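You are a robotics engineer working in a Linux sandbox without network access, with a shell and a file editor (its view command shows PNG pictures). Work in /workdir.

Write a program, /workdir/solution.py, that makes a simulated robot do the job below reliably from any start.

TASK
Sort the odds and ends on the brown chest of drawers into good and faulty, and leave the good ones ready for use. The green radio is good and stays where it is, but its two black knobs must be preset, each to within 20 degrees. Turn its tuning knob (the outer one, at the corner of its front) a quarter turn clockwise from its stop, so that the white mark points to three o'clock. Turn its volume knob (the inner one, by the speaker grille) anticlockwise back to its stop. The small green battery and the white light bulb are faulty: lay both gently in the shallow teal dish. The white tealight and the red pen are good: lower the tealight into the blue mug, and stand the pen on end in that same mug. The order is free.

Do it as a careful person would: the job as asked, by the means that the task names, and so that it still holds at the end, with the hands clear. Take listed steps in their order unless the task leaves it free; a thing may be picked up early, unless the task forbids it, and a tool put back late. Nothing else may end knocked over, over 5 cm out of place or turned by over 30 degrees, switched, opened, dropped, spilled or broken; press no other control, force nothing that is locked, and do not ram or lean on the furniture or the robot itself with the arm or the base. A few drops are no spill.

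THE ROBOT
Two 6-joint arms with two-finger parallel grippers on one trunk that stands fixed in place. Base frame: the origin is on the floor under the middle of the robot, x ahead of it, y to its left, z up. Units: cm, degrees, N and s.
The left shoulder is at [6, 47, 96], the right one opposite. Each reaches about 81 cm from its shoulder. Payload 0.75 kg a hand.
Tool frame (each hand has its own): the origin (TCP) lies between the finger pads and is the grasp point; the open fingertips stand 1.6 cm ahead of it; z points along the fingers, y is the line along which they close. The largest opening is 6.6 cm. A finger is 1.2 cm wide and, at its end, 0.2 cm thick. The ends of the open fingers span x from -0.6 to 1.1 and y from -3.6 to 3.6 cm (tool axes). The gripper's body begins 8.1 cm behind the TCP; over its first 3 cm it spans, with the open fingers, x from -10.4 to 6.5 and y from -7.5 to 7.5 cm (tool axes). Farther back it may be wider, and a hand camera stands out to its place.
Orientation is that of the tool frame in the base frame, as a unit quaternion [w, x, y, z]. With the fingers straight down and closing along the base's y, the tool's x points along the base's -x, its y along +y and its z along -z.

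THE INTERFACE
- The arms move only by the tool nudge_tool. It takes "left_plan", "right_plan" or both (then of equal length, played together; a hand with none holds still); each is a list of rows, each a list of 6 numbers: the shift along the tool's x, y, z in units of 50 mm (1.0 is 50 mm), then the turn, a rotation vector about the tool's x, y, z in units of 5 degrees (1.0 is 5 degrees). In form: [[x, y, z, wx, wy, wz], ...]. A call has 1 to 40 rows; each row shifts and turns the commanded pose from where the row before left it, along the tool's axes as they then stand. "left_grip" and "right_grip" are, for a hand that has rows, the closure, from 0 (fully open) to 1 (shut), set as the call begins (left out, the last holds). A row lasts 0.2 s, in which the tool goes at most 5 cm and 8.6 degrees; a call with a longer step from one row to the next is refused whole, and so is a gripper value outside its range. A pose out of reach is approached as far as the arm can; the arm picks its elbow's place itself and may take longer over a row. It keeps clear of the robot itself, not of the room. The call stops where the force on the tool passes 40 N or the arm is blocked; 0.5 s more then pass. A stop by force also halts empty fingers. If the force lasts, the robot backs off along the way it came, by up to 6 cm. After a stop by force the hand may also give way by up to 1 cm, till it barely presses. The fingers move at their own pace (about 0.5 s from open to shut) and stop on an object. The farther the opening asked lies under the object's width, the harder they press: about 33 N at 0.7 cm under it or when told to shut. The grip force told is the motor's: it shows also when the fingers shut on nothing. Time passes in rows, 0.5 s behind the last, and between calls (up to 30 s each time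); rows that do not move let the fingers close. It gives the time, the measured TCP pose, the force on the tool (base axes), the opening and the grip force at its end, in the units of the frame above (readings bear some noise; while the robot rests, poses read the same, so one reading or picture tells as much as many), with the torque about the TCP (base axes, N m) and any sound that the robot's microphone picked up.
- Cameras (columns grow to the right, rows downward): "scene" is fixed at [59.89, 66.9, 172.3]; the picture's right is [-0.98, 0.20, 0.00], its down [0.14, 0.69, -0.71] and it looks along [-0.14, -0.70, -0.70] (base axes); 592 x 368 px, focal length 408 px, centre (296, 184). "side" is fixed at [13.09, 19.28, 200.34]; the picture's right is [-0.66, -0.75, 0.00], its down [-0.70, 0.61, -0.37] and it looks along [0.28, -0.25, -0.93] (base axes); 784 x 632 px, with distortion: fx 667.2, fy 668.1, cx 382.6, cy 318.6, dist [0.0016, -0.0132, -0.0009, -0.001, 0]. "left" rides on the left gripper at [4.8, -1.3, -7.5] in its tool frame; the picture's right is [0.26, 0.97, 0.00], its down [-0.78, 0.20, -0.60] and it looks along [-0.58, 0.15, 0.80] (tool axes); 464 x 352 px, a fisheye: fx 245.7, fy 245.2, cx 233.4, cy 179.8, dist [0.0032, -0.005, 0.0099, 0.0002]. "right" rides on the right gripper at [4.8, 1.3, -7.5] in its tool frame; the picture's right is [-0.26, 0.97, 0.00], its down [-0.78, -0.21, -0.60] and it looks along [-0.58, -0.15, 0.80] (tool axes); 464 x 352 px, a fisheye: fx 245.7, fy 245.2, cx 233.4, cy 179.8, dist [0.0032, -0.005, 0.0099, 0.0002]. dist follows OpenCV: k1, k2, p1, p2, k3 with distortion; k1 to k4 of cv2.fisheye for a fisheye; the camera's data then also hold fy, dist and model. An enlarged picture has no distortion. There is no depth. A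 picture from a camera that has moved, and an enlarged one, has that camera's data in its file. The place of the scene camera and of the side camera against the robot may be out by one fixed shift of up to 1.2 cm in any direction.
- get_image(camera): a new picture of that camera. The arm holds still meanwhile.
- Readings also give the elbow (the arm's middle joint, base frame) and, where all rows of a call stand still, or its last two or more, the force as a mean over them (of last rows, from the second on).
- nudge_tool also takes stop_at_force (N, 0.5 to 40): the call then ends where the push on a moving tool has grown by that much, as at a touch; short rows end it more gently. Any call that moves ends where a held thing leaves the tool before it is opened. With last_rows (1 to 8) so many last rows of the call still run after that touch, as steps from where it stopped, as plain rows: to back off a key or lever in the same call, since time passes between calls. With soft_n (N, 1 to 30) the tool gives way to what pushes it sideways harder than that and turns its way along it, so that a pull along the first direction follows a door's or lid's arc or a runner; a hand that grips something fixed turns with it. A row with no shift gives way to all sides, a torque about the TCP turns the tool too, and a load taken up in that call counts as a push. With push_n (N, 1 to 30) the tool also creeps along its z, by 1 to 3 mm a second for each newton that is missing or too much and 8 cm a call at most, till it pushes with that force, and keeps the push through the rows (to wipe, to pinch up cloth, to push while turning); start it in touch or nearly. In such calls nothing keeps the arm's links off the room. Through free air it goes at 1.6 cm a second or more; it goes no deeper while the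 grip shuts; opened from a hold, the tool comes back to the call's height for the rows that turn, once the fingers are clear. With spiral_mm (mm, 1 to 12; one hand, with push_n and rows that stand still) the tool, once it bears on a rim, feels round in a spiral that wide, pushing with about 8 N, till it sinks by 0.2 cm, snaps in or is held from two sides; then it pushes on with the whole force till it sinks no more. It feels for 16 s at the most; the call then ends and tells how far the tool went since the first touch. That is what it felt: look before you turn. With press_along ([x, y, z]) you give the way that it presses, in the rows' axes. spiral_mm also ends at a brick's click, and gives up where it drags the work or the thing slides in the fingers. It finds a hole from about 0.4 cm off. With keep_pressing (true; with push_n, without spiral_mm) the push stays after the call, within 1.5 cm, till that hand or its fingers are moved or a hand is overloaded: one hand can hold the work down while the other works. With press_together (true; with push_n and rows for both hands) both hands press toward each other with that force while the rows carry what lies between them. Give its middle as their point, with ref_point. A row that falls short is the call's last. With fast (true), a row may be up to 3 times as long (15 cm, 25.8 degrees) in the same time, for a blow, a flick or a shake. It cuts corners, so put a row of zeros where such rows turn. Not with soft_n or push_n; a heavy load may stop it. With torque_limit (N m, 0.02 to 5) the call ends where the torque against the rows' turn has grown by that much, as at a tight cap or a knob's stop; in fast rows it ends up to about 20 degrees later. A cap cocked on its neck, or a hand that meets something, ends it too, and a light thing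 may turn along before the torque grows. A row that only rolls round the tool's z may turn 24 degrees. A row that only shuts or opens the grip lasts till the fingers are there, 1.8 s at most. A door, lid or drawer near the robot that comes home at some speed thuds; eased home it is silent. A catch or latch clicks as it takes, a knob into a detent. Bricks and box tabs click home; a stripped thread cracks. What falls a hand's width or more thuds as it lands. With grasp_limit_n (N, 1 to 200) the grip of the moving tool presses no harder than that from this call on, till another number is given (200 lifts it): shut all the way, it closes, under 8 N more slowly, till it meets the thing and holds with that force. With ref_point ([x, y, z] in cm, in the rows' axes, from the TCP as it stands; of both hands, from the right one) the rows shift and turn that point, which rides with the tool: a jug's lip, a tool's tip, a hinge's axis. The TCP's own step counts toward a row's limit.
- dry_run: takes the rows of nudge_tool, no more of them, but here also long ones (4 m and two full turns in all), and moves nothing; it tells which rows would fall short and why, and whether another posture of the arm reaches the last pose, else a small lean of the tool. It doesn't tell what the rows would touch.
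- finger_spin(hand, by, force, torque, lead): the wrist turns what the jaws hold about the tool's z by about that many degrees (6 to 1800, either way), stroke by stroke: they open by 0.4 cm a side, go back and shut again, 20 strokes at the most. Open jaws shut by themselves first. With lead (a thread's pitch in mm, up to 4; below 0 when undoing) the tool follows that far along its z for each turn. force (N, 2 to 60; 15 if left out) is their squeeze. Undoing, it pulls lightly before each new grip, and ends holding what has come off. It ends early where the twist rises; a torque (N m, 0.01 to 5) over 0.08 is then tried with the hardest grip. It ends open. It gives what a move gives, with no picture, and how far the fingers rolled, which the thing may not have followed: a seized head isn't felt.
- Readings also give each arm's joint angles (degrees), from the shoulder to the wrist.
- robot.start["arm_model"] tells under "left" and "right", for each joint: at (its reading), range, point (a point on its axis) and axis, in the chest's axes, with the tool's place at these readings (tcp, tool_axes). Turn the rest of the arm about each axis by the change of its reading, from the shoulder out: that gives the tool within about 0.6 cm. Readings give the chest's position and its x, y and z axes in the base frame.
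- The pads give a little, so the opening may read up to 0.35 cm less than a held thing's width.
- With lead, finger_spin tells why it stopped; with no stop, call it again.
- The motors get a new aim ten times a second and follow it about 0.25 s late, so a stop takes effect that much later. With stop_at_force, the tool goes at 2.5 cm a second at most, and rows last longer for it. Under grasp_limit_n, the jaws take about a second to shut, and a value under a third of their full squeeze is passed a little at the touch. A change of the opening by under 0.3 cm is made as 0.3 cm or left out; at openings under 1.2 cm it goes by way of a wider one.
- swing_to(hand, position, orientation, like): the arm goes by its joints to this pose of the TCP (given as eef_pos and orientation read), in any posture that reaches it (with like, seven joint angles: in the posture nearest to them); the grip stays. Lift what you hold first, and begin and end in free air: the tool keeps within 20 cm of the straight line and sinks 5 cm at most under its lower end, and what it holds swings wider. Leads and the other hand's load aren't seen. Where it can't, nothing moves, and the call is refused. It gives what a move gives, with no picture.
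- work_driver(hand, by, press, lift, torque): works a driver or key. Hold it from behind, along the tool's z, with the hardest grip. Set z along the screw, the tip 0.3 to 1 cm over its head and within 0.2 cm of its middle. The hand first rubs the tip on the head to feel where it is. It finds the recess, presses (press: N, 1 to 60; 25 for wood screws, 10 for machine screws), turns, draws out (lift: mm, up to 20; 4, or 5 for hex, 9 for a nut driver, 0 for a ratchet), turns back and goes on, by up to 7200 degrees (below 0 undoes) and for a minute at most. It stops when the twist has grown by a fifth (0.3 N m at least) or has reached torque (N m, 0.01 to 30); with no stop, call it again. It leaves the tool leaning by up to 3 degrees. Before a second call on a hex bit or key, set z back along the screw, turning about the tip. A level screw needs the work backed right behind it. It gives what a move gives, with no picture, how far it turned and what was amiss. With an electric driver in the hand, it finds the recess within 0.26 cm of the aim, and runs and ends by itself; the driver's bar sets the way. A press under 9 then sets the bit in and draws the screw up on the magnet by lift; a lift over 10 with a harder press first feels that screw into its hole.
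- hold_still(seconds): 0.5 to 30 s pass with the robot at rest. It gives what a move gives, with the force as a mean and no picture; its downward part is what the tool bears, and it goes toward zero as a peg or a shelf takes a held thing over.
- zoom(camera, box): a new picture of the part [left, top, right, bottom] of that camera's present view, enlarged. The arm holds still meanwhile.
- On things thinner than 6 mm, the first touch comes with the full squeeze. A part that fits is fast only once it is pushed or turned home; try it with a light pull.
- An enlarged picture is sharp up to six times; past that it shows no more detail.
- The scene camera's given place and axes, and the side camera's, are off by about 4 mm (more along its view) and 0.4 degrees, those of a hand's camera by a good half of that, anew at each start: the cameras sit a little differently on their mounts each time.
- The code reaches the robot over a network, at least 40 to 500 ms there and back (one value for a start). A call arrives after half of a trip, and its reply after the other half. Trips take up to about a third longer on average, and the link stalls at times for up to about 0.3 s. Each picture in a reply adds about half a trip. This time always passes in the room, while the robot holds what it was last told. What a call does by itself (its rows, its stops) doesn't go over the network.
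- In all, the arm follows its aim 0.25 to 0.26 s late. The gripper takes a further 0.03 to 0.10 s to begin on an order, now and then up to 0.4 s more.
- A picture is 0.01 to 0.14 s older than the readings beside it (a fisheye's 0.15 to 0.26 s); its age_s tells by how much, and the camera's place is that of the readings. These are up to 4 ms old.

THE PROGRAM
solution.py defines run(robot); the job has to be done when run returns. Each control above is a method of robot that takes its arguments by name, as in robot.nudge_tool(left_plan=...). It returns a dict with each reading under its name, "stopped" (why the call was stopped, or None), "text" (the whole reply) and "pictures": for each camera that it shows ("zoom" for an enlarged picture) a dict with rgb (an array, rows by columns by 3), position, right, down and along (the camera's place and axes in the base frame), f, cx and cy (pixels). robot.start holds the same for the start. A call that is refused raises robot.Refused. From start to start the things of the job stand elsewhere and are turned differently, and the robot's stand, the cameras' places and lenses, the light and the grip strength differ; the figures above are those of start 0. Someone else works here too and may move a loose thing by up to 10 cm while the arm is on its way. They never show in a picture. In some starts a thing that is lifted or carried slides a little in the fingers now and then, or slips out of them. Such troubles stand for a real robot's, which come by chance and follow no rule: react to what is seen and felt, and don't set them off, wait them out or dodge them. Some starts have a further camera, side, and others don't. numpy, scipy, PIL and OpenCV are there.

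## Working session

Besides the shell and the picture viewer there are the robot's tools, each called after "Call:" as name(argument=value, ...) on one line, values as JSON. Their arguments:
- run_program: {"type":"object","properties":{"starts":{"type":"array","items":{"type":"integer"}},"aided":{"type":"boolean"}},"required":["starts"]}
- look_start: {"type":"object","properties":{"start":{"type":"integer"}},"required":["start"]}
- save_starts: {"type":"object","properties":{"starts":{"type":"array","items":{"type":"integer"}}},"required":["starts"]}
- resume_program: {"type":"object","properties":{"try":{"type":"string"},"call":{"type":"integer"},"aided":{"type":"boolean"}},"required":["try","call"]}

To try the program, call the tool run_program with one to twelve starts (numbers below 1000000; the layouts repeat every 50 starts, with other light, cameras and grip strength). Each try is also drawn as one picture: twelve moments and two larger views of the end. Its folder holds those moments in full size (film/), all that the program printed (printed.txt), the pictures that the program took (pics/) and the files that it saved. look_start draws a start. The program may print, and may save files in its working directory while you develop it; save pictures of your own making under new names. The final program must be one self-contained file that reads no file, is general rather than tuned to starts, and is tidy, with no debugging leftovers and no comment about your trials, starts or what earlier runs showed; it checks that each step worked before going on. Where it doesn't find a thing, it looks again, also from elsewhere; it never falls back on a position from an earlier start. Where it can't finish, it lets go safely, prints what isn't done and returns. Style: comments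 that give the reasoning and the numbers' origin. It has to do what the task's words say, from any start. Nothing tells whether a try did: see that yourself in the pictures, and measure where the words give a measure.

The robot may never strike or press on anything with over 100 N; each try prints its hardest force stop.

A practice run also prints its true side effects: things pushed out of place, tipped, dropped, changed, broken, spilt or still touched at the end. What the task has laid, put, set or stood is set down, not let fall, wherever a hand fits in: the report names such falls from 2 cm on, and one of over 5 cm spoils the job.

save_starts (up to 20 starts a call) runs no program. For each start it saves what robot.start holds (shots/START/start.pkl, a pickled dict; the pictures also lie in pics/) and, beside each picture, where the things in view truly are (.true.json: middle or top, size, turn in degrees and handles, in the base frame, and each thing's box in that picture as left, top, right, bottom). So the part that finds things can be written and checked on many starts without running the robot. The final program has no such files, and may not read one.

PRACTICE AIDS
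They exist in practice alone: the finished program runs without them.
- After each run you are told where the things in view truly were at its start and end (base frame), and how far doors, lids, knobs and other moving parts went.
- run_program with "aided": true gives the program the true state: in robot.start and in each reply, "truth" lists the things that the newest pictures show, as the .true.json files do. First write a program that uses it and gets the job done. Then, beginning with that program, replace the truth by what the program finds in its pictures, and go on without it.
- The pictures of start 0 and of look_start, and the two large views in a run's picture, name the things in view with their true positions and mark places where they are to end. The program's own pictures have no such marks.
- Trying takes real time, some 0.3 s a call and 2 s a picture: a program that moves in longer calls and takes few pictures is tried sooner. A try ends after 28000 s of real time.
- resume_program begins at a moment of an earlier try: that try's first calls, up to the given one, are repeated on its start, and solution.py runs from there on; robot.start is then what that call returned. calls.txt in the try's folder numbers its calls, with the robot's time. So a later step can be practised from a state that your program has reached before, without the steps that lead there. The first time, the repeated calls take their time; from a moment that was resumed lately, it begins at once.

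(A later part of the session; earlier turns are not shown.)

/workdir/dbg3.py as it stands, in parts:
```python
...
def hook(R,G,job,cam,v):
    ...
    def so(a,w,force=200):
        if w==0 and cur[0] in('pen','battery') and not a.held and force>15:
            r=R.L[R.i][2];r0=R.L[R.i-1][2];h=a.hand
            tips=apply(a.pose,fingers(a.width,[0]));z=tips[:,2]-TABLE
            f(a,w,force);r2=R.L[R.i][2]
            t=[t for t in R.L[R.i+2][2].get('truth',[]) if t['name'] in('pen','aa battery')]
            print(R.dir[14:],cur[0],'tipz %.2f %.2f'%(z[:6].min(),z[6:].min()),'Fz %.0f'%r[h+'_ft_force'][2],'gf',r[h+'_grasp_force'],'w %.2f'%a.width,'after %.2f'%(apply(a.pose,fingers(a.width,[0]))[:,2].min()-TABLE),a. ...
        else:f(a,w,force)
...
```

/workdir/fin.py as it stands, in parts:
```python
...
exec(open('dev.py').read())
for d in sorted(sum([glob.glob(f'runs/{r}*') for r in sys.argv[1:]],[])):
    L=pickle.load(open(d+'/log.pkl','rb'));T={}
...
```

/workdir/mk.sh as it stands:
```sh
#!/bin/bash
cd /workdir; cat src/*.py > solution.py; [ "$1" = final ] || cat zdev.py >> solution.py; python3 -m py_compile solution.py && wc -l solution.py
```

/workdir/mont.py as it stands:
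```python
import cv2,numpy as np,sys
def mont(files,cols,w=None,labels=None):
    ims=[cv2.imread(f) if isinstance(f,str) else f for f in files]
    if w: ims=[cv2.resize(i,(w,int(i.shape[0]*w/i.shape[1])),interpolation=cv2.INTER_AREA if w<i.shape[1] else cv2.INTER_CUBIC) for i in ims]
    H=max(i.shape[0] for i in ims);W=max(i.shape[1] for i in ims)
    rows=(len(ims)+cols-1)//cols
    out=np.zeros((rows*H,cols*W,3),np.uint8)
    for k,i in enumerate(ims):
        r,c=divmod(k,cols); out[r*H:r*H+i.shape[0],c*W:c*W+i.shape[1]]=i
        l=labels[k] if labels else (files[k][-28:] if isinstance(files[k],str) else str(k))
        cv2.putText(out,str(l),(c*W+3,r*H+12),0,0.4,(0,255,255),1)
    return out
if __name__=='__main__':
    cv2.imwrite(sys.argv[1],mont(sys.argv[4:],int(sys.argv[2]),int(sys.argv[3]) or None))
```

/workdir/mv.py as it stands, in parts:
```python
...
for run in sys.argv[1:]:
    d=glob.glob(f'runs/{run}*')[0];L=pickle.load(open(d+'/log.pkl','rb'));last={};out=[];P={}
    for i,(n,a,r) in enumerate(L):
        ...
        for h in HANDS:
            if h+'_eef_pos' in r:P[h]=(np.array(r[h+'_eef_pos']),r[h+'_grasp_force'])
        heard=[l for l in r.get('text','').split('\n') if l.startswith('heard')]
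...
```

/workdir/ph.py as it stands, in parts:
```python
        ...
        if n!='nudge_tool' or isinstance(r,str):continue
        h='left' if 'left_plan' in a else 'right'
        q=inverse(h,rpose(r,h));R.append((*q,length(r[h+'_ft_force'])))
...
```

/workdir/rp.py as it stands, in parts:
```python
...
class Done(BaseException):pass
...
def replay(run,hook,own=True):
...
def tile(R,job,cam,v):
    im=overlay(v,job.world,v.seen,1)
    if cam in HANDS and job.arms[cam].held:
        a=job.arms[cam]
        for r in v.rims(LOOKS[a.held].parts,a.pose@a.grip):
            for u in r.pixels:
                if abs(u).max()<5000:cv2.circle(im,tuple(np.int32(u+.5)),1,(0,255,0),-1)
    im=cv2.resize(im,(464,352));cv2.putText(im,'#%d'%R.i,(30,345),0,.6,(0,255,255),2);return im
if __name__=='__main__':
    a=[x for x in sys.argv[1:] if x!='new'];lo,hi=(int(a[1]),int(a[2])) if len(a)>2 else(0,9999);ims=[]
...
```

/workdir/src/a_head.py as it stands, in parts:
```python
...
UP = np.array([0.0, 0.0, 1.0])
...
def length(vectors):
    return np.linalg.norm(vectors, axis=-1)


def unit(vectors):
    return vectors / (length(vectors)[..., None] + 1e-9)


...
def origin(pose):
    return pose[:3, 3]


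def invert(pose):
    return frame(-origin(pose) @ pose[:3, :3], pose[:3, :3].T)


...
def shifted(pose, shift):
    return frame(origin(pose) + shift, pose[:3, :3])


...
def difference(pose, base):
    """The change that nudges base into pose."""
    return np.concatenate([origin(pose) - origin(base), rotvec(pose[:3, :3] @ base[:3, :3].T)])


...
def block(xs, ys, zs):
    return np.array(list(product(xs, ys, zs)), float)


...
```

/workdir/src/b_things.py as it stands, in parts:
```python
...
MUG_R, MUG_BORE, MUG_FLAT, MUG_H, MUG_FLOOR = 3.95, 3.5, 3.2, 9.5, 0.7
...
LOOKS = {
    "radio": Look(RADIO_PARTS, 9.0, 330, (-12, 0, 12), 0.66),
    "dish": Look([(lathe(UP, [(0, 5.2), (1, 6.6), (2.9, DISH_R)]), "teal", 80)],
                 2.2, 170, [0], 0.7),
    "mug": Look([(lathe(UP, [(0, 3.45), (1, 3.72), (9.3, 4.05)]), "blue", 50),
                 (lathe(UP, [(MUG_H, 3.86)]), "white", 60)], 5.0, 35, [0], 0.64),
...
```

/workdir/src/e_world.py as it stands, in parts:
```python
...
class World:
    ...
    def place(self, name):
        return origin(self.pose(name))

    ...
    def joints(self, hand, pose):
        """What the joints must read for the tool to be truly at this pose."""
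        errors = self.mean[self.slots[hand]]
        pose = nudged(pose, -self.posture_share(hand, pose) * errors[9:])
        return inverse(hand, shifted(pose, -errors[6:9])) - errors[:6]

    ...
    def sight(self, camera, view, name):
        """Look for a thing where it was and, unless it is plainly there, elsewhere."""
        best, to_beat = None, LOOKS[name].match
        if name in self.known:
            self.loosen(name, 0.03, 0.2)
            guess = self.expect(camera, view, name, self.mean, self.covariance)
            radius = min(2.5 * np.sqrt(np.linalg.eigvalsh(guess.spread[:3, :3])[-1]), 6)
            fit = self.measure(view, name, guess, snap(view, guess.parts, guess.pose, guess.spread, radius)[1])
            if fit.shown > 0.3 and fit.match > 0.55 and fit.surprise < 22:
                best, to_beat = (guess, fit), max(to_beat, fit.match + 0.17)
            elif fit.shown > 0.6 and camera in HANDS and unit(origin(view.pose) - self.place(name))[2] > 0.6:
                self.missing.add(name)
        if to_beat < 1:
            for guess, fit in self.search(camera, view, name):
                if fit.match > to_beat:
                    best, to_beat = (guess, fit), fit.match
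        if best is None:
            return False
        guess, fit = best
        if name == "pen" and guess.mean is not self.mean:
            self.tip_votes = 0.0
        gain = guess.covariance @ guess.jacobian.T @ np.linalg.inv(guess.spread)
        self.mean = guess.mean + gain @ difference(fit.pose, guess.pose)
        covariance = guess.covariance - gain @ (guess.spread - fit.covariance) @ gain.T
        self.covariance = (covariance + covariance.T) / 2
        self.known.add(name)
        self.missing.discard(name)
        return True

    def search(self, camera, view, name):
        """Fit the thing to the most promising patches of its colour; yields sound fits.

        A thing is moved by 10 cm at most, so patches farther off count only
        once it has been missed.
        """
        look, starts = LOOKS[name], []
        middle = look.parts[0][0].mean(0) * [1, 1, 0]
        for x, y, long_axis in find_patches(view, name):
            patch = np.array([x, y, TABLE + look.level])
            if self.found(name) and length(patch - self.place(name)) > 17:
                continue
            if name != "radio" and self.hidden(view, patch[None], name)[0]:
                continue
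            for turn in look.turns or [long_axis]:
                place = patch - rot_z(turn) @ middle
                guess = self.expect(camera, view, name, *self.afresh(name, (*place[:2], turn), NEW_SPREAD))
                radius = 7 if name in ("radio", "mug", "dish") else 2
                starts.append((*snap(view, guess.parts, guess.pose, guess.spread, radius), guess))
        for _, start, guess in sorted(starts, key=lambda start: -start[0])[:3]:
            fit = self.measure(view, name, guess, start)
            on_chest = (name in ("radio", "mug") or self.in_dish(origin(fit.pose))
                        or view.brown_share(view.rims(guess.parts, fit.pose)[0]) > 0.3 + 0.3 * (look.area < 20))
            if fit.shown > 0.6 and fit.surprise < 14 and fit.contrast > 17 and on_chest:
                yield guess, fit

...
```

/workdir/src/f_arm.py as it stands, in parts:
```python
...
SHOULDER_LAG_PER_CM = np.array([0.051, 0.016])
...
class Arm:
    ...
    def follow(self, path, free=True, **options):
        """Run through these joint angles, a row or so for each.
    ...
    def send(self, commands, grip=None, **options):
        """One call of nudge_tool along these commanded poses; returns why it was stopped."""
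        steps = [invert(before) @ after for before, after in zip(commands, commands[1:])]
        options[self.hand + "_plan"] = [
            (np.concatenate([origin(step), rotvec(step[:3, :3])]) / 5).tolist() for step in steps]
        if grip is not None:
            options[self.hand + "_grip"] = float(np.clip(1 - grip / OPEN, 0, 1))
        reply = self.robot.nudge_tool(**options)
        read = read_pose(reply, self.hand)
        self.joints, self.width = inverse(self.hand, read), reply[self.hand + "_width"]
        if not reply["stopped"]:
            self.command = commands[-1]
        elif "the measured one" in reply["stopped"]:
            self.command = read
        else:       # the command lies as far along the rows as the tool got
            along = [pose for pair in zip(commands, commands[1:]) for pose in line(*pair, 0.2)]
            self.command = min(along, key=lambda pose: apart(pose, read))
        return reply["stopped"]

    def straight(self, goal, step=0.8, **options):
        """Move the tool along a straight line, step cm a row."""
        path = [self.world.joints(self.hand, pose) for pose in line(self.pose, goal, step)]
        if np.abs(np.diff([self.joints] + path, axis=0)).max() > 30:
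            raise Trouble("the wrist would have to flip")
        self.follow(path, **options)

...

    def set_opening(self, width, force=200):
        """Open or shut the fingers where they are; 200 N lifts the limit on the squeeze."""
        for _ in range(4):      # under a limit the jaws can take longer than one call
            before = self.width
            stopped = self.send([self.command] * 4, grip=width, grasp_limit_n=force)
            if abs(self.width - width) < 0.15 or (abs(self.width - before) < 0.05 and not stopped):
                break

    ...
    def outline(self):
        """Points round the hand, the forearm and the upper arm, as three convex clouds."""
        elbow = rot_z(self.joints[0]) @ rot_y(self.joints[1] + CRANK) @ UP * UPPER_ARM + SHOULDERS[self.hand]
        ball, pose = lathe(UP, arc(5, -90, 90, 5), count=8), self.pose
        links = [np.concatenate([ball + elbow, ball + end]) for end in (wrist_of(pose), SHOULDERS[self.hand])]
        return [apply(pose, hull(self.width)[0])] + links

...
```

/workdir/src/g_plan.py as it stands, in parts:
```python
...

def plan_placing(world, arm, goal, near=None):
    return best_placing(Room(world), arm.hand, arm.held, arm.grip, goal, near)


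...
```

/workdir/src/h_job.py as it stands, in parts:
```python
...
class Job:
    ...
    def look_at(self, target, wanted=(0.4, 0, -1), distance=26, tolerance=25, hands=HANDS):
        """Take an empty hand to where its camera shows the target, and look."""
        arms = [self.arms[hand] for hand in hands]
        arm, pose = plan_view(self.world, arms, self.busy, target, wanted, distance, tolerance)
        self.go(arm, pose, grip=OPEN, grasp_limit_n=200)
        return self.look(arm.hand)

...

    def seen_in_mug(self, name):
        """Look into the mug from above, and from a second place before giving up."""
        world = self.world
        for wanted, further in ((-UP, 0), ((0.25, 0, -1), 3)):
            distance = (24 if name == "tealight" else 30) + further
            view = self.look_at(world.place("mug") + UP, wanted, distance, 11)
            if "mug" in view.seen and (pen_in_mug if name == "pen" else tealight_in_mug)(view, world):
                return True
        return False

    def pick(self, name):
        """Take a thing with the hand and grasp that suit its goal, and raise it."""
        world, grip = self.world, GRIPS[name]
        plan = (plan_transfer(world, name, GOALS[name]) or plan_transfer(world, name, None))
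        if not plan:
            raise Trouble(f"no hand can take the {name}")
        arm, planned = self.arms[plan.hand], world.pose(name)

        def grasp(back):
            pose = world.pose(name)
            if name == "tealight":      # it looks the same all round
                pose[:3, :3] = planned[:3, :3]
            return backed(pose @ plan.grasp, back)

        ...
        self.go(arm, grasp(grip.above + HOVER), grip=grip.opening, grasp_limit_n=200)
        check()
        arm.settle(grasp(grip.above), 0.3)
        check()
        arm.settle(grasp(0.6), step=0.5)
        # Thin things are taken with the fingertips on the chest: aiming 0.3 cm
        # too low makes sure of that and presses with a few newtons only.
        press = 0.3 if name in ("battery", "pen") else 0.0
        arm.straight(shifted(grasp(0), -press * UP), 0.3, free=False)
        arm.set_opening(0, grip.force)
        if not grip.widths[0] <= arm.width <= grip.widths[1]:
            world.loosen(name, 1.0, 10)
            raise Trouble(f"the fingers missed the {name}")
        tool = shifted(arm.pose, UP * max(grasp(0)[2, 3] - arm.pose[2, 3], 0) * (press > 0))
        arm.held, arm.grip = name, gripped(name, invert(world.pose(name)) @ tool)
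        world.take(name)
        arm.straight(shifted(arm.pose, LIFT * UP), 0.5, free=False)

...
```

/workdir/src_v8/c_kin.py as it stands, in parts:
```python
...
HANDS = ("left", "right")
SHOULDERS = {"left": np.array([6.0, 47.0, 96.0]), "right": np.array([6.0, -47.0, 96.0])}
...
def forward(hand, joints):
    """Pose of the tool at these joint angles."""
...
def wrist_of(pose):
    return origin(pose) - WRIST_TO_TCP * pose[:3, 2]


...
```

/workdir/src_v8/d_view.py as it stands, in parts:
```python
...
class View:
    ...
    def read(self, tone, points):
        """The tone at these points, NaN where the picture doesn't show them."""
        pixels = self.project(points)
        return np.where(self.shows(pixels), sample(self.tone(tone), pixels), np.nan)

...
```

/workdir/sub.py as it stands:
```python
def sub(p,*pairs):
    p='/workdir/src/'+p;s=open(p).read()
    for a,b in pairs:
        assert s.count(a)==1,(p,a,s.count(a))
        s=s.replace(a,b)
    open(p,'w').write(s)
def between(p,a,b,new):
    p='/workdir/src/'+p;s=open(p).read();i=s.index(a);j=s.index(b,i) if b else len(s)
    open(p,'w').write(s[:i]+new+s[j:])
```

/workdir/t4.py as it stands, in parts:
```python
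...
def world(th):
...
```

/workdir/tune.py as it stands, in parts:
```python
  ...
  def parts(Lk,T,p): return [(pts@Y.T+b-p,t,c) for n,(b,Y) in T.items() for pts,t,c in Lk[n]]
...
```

```bash
cd /workdir && cat > dbg4.py <<'EOF'
exec(open('rp.py').read().split("if __name__")[0])
ims=[]
def hook(R,G,job,cam,v):
    if R.i>int(sys.argv[3]):raise Done('')
    if R.i>=int(sys.argv[2]):ims.append(tile(R,job,cam,v));print(R.i,v.seen,job.world.missing,job.busy.held and invert(job.busy.grip)[:3,3])
    if 'x' in G:return
    G['x']=1;f=G['plan_placing']
    def pp(w,arm,goal,near=None):
        p=f(w,arm,goal,near)
        if R.i>=int(sys.argv[2]):print(R.i,p and (p.cost,origin(p.entry),w.joints(arm.hand,p.entry),near is not None and difference(p.entry,near)))
        return p
    G['plan_placing']=pp
replay(sys.argv[1],hook);cv2.imwrite('v/o0.png',mont(ims,4,464))
EOF
python3 dbg4.py 011_start54 170 196
```

```text
172 {'coaster'} set() [-2.91  0.06  1.85]
172 (np.float64(1.3513210442065386), array([56.73, 22.35, 98.8 ]), array([ -41.41,   28.98,   79.54,   59.68,   61.59, -100.86]), False)
174 {'mug', 'coaster'} set() [-2.95  0.08  1.87]
174 (np.float64(1.3864238094229746), array([56.74, 22.38, 98.83]), array([ -41.29,   28.97,   79.29,   59.49,   61.87, -100.51]), array([ 0.01,  0.03,  0.03, -0.17,  0.36, -0.06]))
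177 set() set() [-2.95  0.1   1.9 ]
177 (np.float64(1.369706621078933), array([56.72, 22.35, 98.84]), array([ -41.36,   29.  ,   79.25,   59.51,   61.98, -100.48]), array([-0.03, -0.03,  0.01,  0.09,  0.01,  0.  ]))
179 set() {'mug'} [-2.96  0.11  1.94]
179 (np.float64(1.37969947672524), array([56.69, 22.32, 98.85]), array([-41.32,  28.99,  79.04,  58.99,  62.06, -99.95]), array([-0.02, -0.03,  0.01, -0.12,  0.38, -0.05]))
Trouble: the mug or the pen has moved.
182 set() {'mug'} [-2.94  0.12  1.98]
182 (np.float64(1.35228365904077), array([56.66, 22.29, 98.83]), array([ -41.61,   29.1 ,   79.42,   60.18,   62.15, -100.96]), False)
184 {'mug', 'coaster'} set() [-2.92  0.12  2.03]
184 (np.float64(1.4129221393245737), array([56.63, 22.29, 98.81]), array([ -41.79,   29.21,   79.68,   61.23,   62.43, -101.78]), array([-0.03,  0.  , -0.02,  0.4 , -0.54,  0.07]))
189 set() set() [-2.92  0.13  2.06]
189 (np.float64(1.382940388433887), array([56.61, 22.26, 98.81]), array([ -41.87,   29.23,   79.72,   61.4 ,   62.5 , -101.93]), array([-0.03, -0.03, -0.  ,  0.1 , -0.11,  0.01]))
194 {'mug'} set() [-2.97  0.14  2.11]
194 (np.float64(1.5248503205135588), array([56.61, 22.3 , 98.85]), array([-40.99,  28.74,  78.95,  58.34,  62.15, -99.12]), array([-0.  ,  0.04,  0.05, -1.38,  2.03, -0.29]))
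```

View /workdir/v/o0.png

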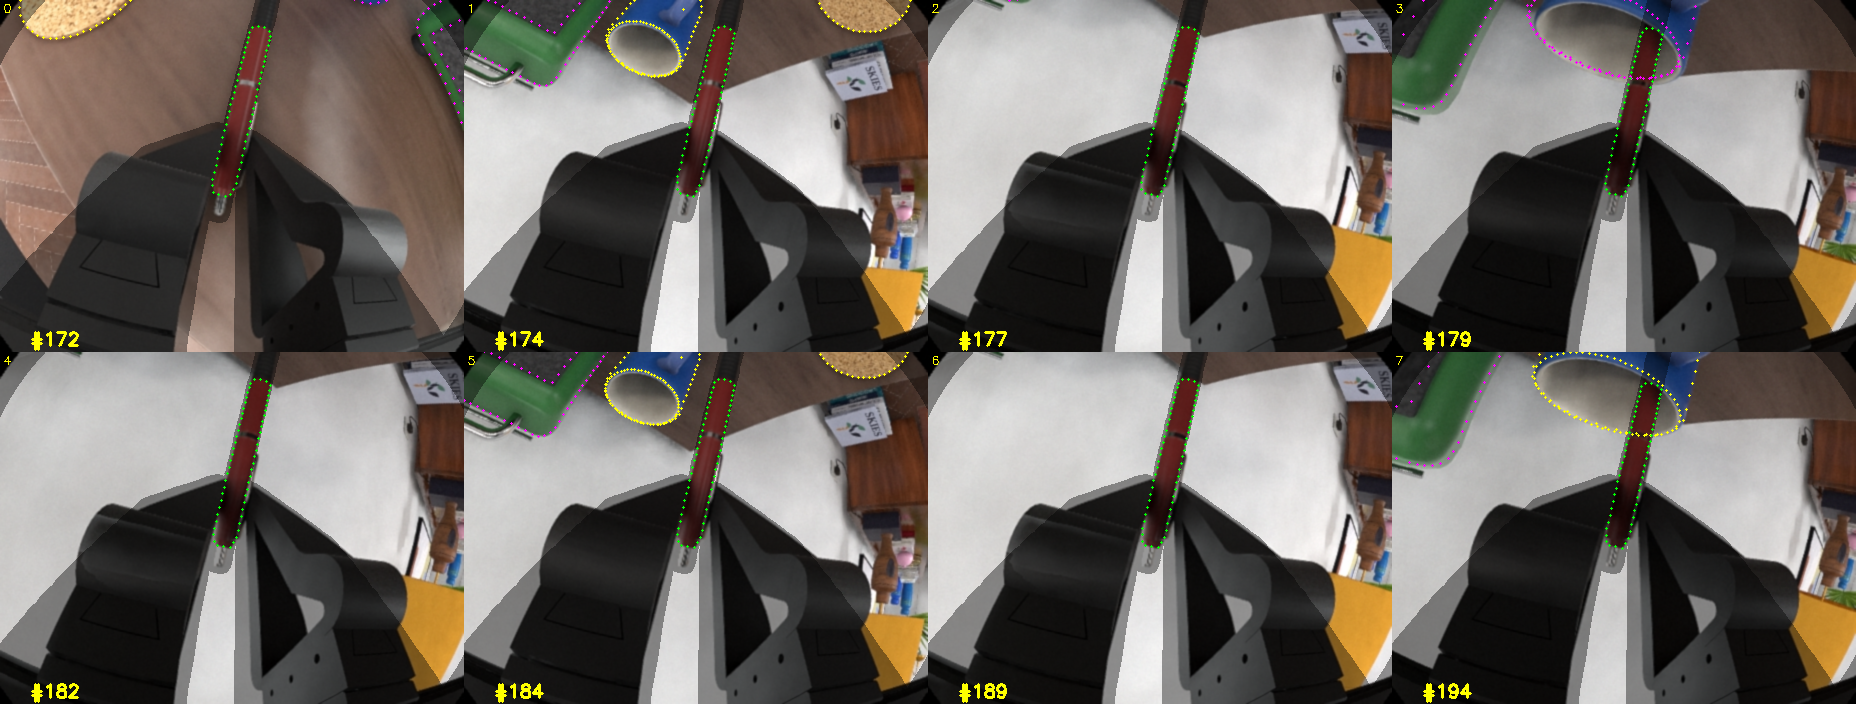

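```bash
cd /workdir && python3 - <<'EOF'
from sub import *
sub('e_world.py',('''            elif fit.shown > 0.6 and camera in HANDS and unit(origin(view.pose) - self.place(name))[2] > 0.6:
                self.missing.add(name)
''','''            elif fit.shown > 0.6 and camera in HANDS and self.seen_from_above(view, name):
                self.missing.add(name)
'''),
('''    def search(self, camera''','''    def seen_from_above(self, view, name):
        """From lower down a thing may stand against the white wall, which spoils its outline."""
        top = self.place(name) + LOOKS[name].parts[0][0][:, 2].max() * UP
        return unit(origin(view.pose) - top)[2] > 0.6

    def search(self, camera'''))
between('h_job.py','    def seen_in_mug(','    def pick(','''    def seen_in_mug(self, name):
        """Look into the mug from several places before giving up.

        The tealight shows only from right above; the pen is seen end on from there.
        """
        world = self.world
        slants = [(0, 0), (0.25, 0)] if name == "tealight" else [(0.45, 0), (0.2, -0.45), (0.2, 0.45), (-0.2, 0)]
        for count, slant in enumerate(slants):
            distance = 24 + 3 * count if name == "tealight" else 30
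            view = self.look_at(world.place("mug") + UP, (*slant, -1), distance, 11)
            if "mug" in view.seen and (pen_in_mug if name == "pen" else tealight_in_mug)(view, world):
                return True
        return False

''')
sub('f_arm.py',('''    def set_opening(self''','''    def ease(self):
        """Take the pressure off what the tool has run into: command the joints as if they had come back."""
        self.way = -self.way
        self.follow([self.joints], free=False)

    def set_opening(self'''))
sub('h_job.py',('''        arm.straight(shifted(grasp(0), -press * UP), 0.3, free=False)
''','''        arm.straight(shifted(grasp(0), -press * UP), 0.3, free=False)
        if press:
            arm.ease()
'''))
EOF
cat >> zdev.py <<'EOF'

_pim = pen_in_mug
def pen_in_mug(view, world):
    cells = np.arange(-MUG_BORE, MUG_BORE, 0.1); points = block(cells, cells, [MUG_H])
    points = world.place("mug") + points[length(points[:, :2]) < MUG_BORE]
    print("# area", np.sum(view.read("redness", points) > 1.55) * 0.01)
    return _pim(view, world)
EOF
./mk.sh
```

```text
1735 solution.py
```

Call:
run_program(starts=[17,19,52], aided=true)

```text
start 17: the program ran to its end; ended at 420 s after 180 calls; force stops 0; side effects: none; picture: runs/012_start17/film.png
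truly, at the start (base frame, cm): radio tuning knob middle [53.1, -12.9, 91.6], turned to 0.0 degrees (shut 0.0, open 270.0); radio volume knob middle [53.1, -8.2, 91.6], turned to 90.0 degrees (shut 0.0, open 270.0); aa battery middle [30.9, -12.1, 86.7], turned -94.0 degrees; teal dish middle [51.0, -36.5, 87.6], turned -65.0 degrees; light bulb middle [32.8, -32.0, 88.9], turned 169.0 degrees; tealight middle [42.4, -1.7, 86.8], turned 152.0 degrees; mug middle [54.3, 20.0, 90.7], turned -57.0 degrees; pen middle [33.2, 16.1, 86.5], turned -12.0 degrees; mug top [53.3, 21.5, 86.7], turned -57.0 degrees; coaster middle [36.0, 26.0, 86.3], turned 0.0 degrees; radio middle [58.2, -3.0, 95.6], turned -90.0 degrees; radio cord middle [66.9, -18.0, 90.1]; top chest drawer middle [42.9, -7.0, 73.2], slid to 0.0 (shut 0.0, open 33.3)
truly, at the end (base frame, cm): radio tuning knob middle [53.1, -12.9, 91.6], turned to 90.1 degrees (shut 0.0, open 270.0); radio volume knob middle [53.1, -8.2, 91.6], turned to 0.0 degrees (shut 0.0, open 270.0); aa battery middle [51.4, -40.2, 87.3], turned 180.0 degrees; teal dish middle [51.0, -36.5, 87.6], turned -65.0 degrees; light bulb middle [51.5, -36.1, 89.5], turned 149.0 degrees; tealight middle [52.6, 21.5, 87.5], turned -180.0 degrees; mug middle [54.3, 20.0, 90.7], turned -57.0 degrees; pen middle [56.2, 21.3, 93.8], turned 169.0 degrees; mug top [53.3, 21.5, 86.7], turned -57.0 degrees; coaster middle [36.0, 26.0, 86.3], turned 0.0 degrees; teaspoon middle [40.0, -63.0, 80.7], turned 10.0 degrees
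truly, parts that move: radio tuning knob turns from 0 (shut) to 270 (open) degrees: 0 at the start, 0 to 90.3 on the way, 90.1 at the end; radio volume knob turns from 0 (shut) to 270 (open) degrees: 90 at the start, -0 to 90.5 on the way, 0 at the end; top chest drawer slides from 0 (shut) to 333 (open) mm: 0 at the start, 0 to 0 on the way, 0 at the end; second chest drawer slides from 0 (shut) to 333 (open) mm: 0 at the start, 0 to 0 on the way, 0 at the end; dial turns from 0 (shut) to 355 (open) degrees: 0 at the start, 0 to 0 on the way, 0 at the end
All done.
 181 calls, cpu 19

start 19: the program ran to its end; ended at 442 s after 182 calls; force stops 0; side effects: none; picture: runs/012_start19/film.png
truly, at the start (base frame, cm): radio tuning knob middle [53.1, -12.9, 91.6], turned to 0.0 degrees (shut 0.0, open 270.0); radio volume knob middle [53.1, -8.2, 91.6], turned to 90.0 degrees (shut 0.0, open 270.0); aa battery middle [30.8, -9.4, 86.7], turned 95.0 degrees; teal dish middle [58.1, -32.0, 87.6], turned 160.0 degrees; light bulb middle [39.1, -38.1, 88.9], turned -157.0 degrees; tealight middle [34.5, 3.1, 86.8], turned -72.0 degrees; mug middle [49.2, 26.8, 90.7], turned 96.0 degrees; pen middle [34.1, 13.6, 86.5], turned -5.0 degrees; coaster middle [36.0, 26.0, 86.3], turned 0.0 degrees; radio middle [58.2, -3.0, 95.6], turned -90.0 degrees; teaspoon middle [40.0, -63.0, 80.7], turned 10.0 degrees
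truly, at the end (base frame, cm): radio tuning knob middle [53.2, -12.8, 91.6], turned to 89.9 degrees (shut 0.0, open 270.0); radio volume knob middle [53.2, -8.1, 91.6], turned to 0.0 degrees (shut 0.0, open 270.0); aa battery middle [56.6, -30.0, 87.3], turned 30.0 degrees; teal dish middle [58.1, -32.0, 87.6], turned 159.0 degrees; light bulb middle [59.7, -32.6, 89.5], turned -122.0 degrees; tealight middle [49.0, 25.0, 87.5], turned -72.0 degrees; mug middle [49.2, 26.8, 90.7], turned 96.0 degrees; pen middle [52.2, 24.7, 93.7], turned -179.0 degrees; coaster middle [36.0, 26.0, 86.3], turned 0.0 degrees; teaspoon middle [40.0, -63.0, 80.7], turned 10.0 degrees
truly, parts that move: radio tuning knob turns from 0 (shut) to 270 (open) degrees: 0 at the start, 0 to 89.9 on the way, 89.9 at the end; radio volume knob turns from 0 (shut) to 270 (open) degrees: 90 at the start, -0 to 91.1 on the way, 0 at the end; top chest drawer slides from 0 (shut) to 333 (open) mm: 0 at the start, 0 to 0 on the way, 0 at the end; dial turns from 0 (shut) to 355 (open) degrees: 0 at the start, 0 to 0 on the way, 0 at the end; second chest drawer slides from 0 (shut) to 333 (open) mm: 0 at the start, 0 to 0 on the way, 0 at the end
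All done.
 183 calls, cpu 23

start 52: the program ran to its end; ended at 430 s after 188 calls; force stops 0; side effects: none; picture: runs/012_start52/film.png
truly, at the start (base frame, cm): radio tuning knob middle [58.1, -2.9, 91.6], turned to 0.0 degrees (shut 0.0, open 270.0); radio volume knob middle [58.1, 1.8, 91.6], turned to 90.0 degrees (shut 0.0, open 270.0); aa battery middle [38.3, 0.5, 86.7], turned -168.0 degrees; teal dish middle [61.2, -26.4, 87.6], turned 70.0 degrees; light bulb middle [37.5, -20.4, 88.9], turned 169.0 degrees; tealight middle [40.2, 15.2, 86.8], turned -44.0 degrees; mug middle [64.9, 30.3, 90.7], turned -37.0 degrees; pen middle [44.3, 23.6, 86.5], turned 166.0 degrees; mug top [63.5, 31.4, 86.7], turned -37.0 degrees; coaster middle [41.0, 36.0, 86.3], turned 0.0 degrees; radio middle [63.2, 7.0, 95.6], turned -90.0 degrees
truly, at the end (base frame, cm): radio tuning knob middle [58.0, -2.9, 91.6], turned to 90.1 degrees (shut 0.0, open 270.0); radio volume knob middle [58.0, 1.8, 91.6], turned to 0.0 degrees (shut 0.0, open 270.0); aa battery middle [60.0, -29.0, 87.3], turned 150.0 degrees; teal dish middle [61.2, -26.4, 87.6], turned 69.0 degrees; light bulb middle [62.5, -25.4, 89.5], turned 133.0 degrees; tealight middle [64.1, 31.1, 87.5], turned -5.0 degrees; mug middle [64.9, 30.3, 90.7], turned -38.0 degrees; pen middle [60.6, 31.4, 93.7], turned -175.0 degrees; mug top [63.5, 31.4, 86.7], turned -38.0 degrees; coaster middle [41.0, 36.0, 86.3], turned 0.0 degrees; teaspoon middle [45.0, -53.0, 80.7], turned 10.0 degrees
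truly, parts that move: radio tuning knob turns from 0 (shut) to 270 (open) degrees: 0 at the start, 0 to 90.5 on the way, 90.1 at the end; radio volume knob turns from 0 (shut) to 270 (open) degrees: 90 at the start, -0 to 90 on the way, 0 at the end; top chest drawer slides from 0 (shut) to 333 (open) mm: 0 at the start, 0 to 0 on the way, 0 at the end; dial turns from 0 (shut) to 355 (open) degrees: 0 at the start, 0 to 0 on the way, 0 at the end; second chest drawer slides from 0 (shut) to 333 (open) mm: 0 at the start, 0 to 0 on the way, 0 at the end
All done.
 189 calls, cpu 20
```

```bash
cd /workdir && grep area runs/012*/debug.txt; cat > ph2.py <<'EOF'
exec(open('dev.py').read())
for d in sorted(sum([glob.glob(f'runs/{r}*') for r in sys.argv[1:]],[])):
    L=pickle.load(open(d+'/log.pkl','rb'))
    for i,(n,a,r) in enumerate(L):
        if n!='nudge_tool' or isinstance(r,str):continue
        h='left' if 'left_plan' in a else 'right'
        if a.get(h+'_grip')==1.0 and L[i-1][1].get(h+'_grip') is None and a['grasp_limit_n']>20 and L[i-1][2].get(h+'_width',0)>2.5:
            print(d[5:],i,'w %.2f'%L[i+1][2][h+'_width'],'Fz',[L[k][2][h+'_ft_force'][2] for k in range(i-3,i+1)],'dp',np.subtract(L[i-1][2][h+'_eef_pos'],L[i-2][2][h+'_eef_pos']),np.subtract(L[i][2][h+'_eef_pos'],L[i-1][2][h+'_eef_pos']))
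EOF
python3 ph2.py 012; python3 mv.py 012_start17 012_start19 012_start52 | cut -c1-150
```

```text
runs/012_start17/debug.txt:# area 2.56
runs/012_start19/debug.txt:# area 2.92
runs/012_start52/debug.txt:# area 0.0
runs/012_start52/debug.txt:# area 0.91
012_start17 25 w 1.32 Fz [5.8, 18.0, -7.4, -1.8] dp [-0.04  0.    0.  ] [0.02 0.05 0.06]
012_start17 156 w 1.10 Fz [2.3, 9.9, -7.4, -0.4] dp [-0.03  0.01  0.03] [-0.01  0.03  0.  ]
012_start19 25 w 1.32 Fz [6.6, 14.4, -8.3, -0.4] dp [0.02 0.05 0.15] [0.01 0.05 0.07]
012_start19 156 w 1.08 Fz [5.0, 13.0, -8.9, -1.1] dp [ 0.02 -0.07  0.12] [-0.01 -0.03  0.13]
012_start52 27 w 1.31 Fz [6.4, 8.6, -7.3, -0.3] dp [0.09 0.06 0.39] [0.09 0.14 0.26]
012_start52 160 w 0.81 Fz [-5.1, 16.8, -9.8, -2.0] dp [ 0.09 -0.03  0.13] [ 0.07 -0.06  0.12]
runs/012_start17
  34-35 aa battery [ 51.4 -39.7  87.5]+[ 0.  -0.4 -0.2] tilt 30 hand [ 51. -40.  88.]
  82-83 tealight [53.4 20.8 93.7]+[-0.8  0.7 -6.2] tilt 0 hand [53. 21. 95.]
  170-171 pen [55.8 21.4 93.8]+[ 0.4 -0.1  0. ] tilt 83 hand [55. 21. 99.]
runs/012_start19
  34-35 aa battery [ 56.3 -29.7  87.4]+[ 0.3 -0.3 -0.1] tilt 35 hand [ 57. -29.  88.]
  83-84 tealight [49.4 24.9 94. ]+[-0.2  0.1 -6.5] tilt 0 hand [50. 25. 95.]
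runs/012_start52
  83-84 tealight [64.1 31.2 93.5]+[ 0.  -0.1 -5.9] tilt 0 hand [64. 31. 95.]
```

```bash
cd /workdir && python3 - <<'EOF'
from sub import *
between('f_arm.py','    def lag(self','    def follow(','''    def both_lags(self, joints):
        reach = length((wrist_of(forward(self.hand, joints)) - SHOULDERS[self.hand])[:2])
        return self.lags + np.outer(SHOULDER_LAG_PER_CM, np.eye(6)[1]) * (reach - 45)

    def lag(self, joints):
        """How far the joints will rest from their command, going the way they go now."""
        return np.where(self.way < 0, *self.both_lags(joints))

''')
between('f_arm.py','    def ease(self','    def set_opening(','''    def ease(self):
        """Take the pressure off what the tool has run into: command the middle of the lags."""
        self.send([self.command, forward(self.hand, self.joints - self.both_lags(self.joints).mean(0))])

''')
EOF
./mk.sh
```

```text
1735 solution.py
```

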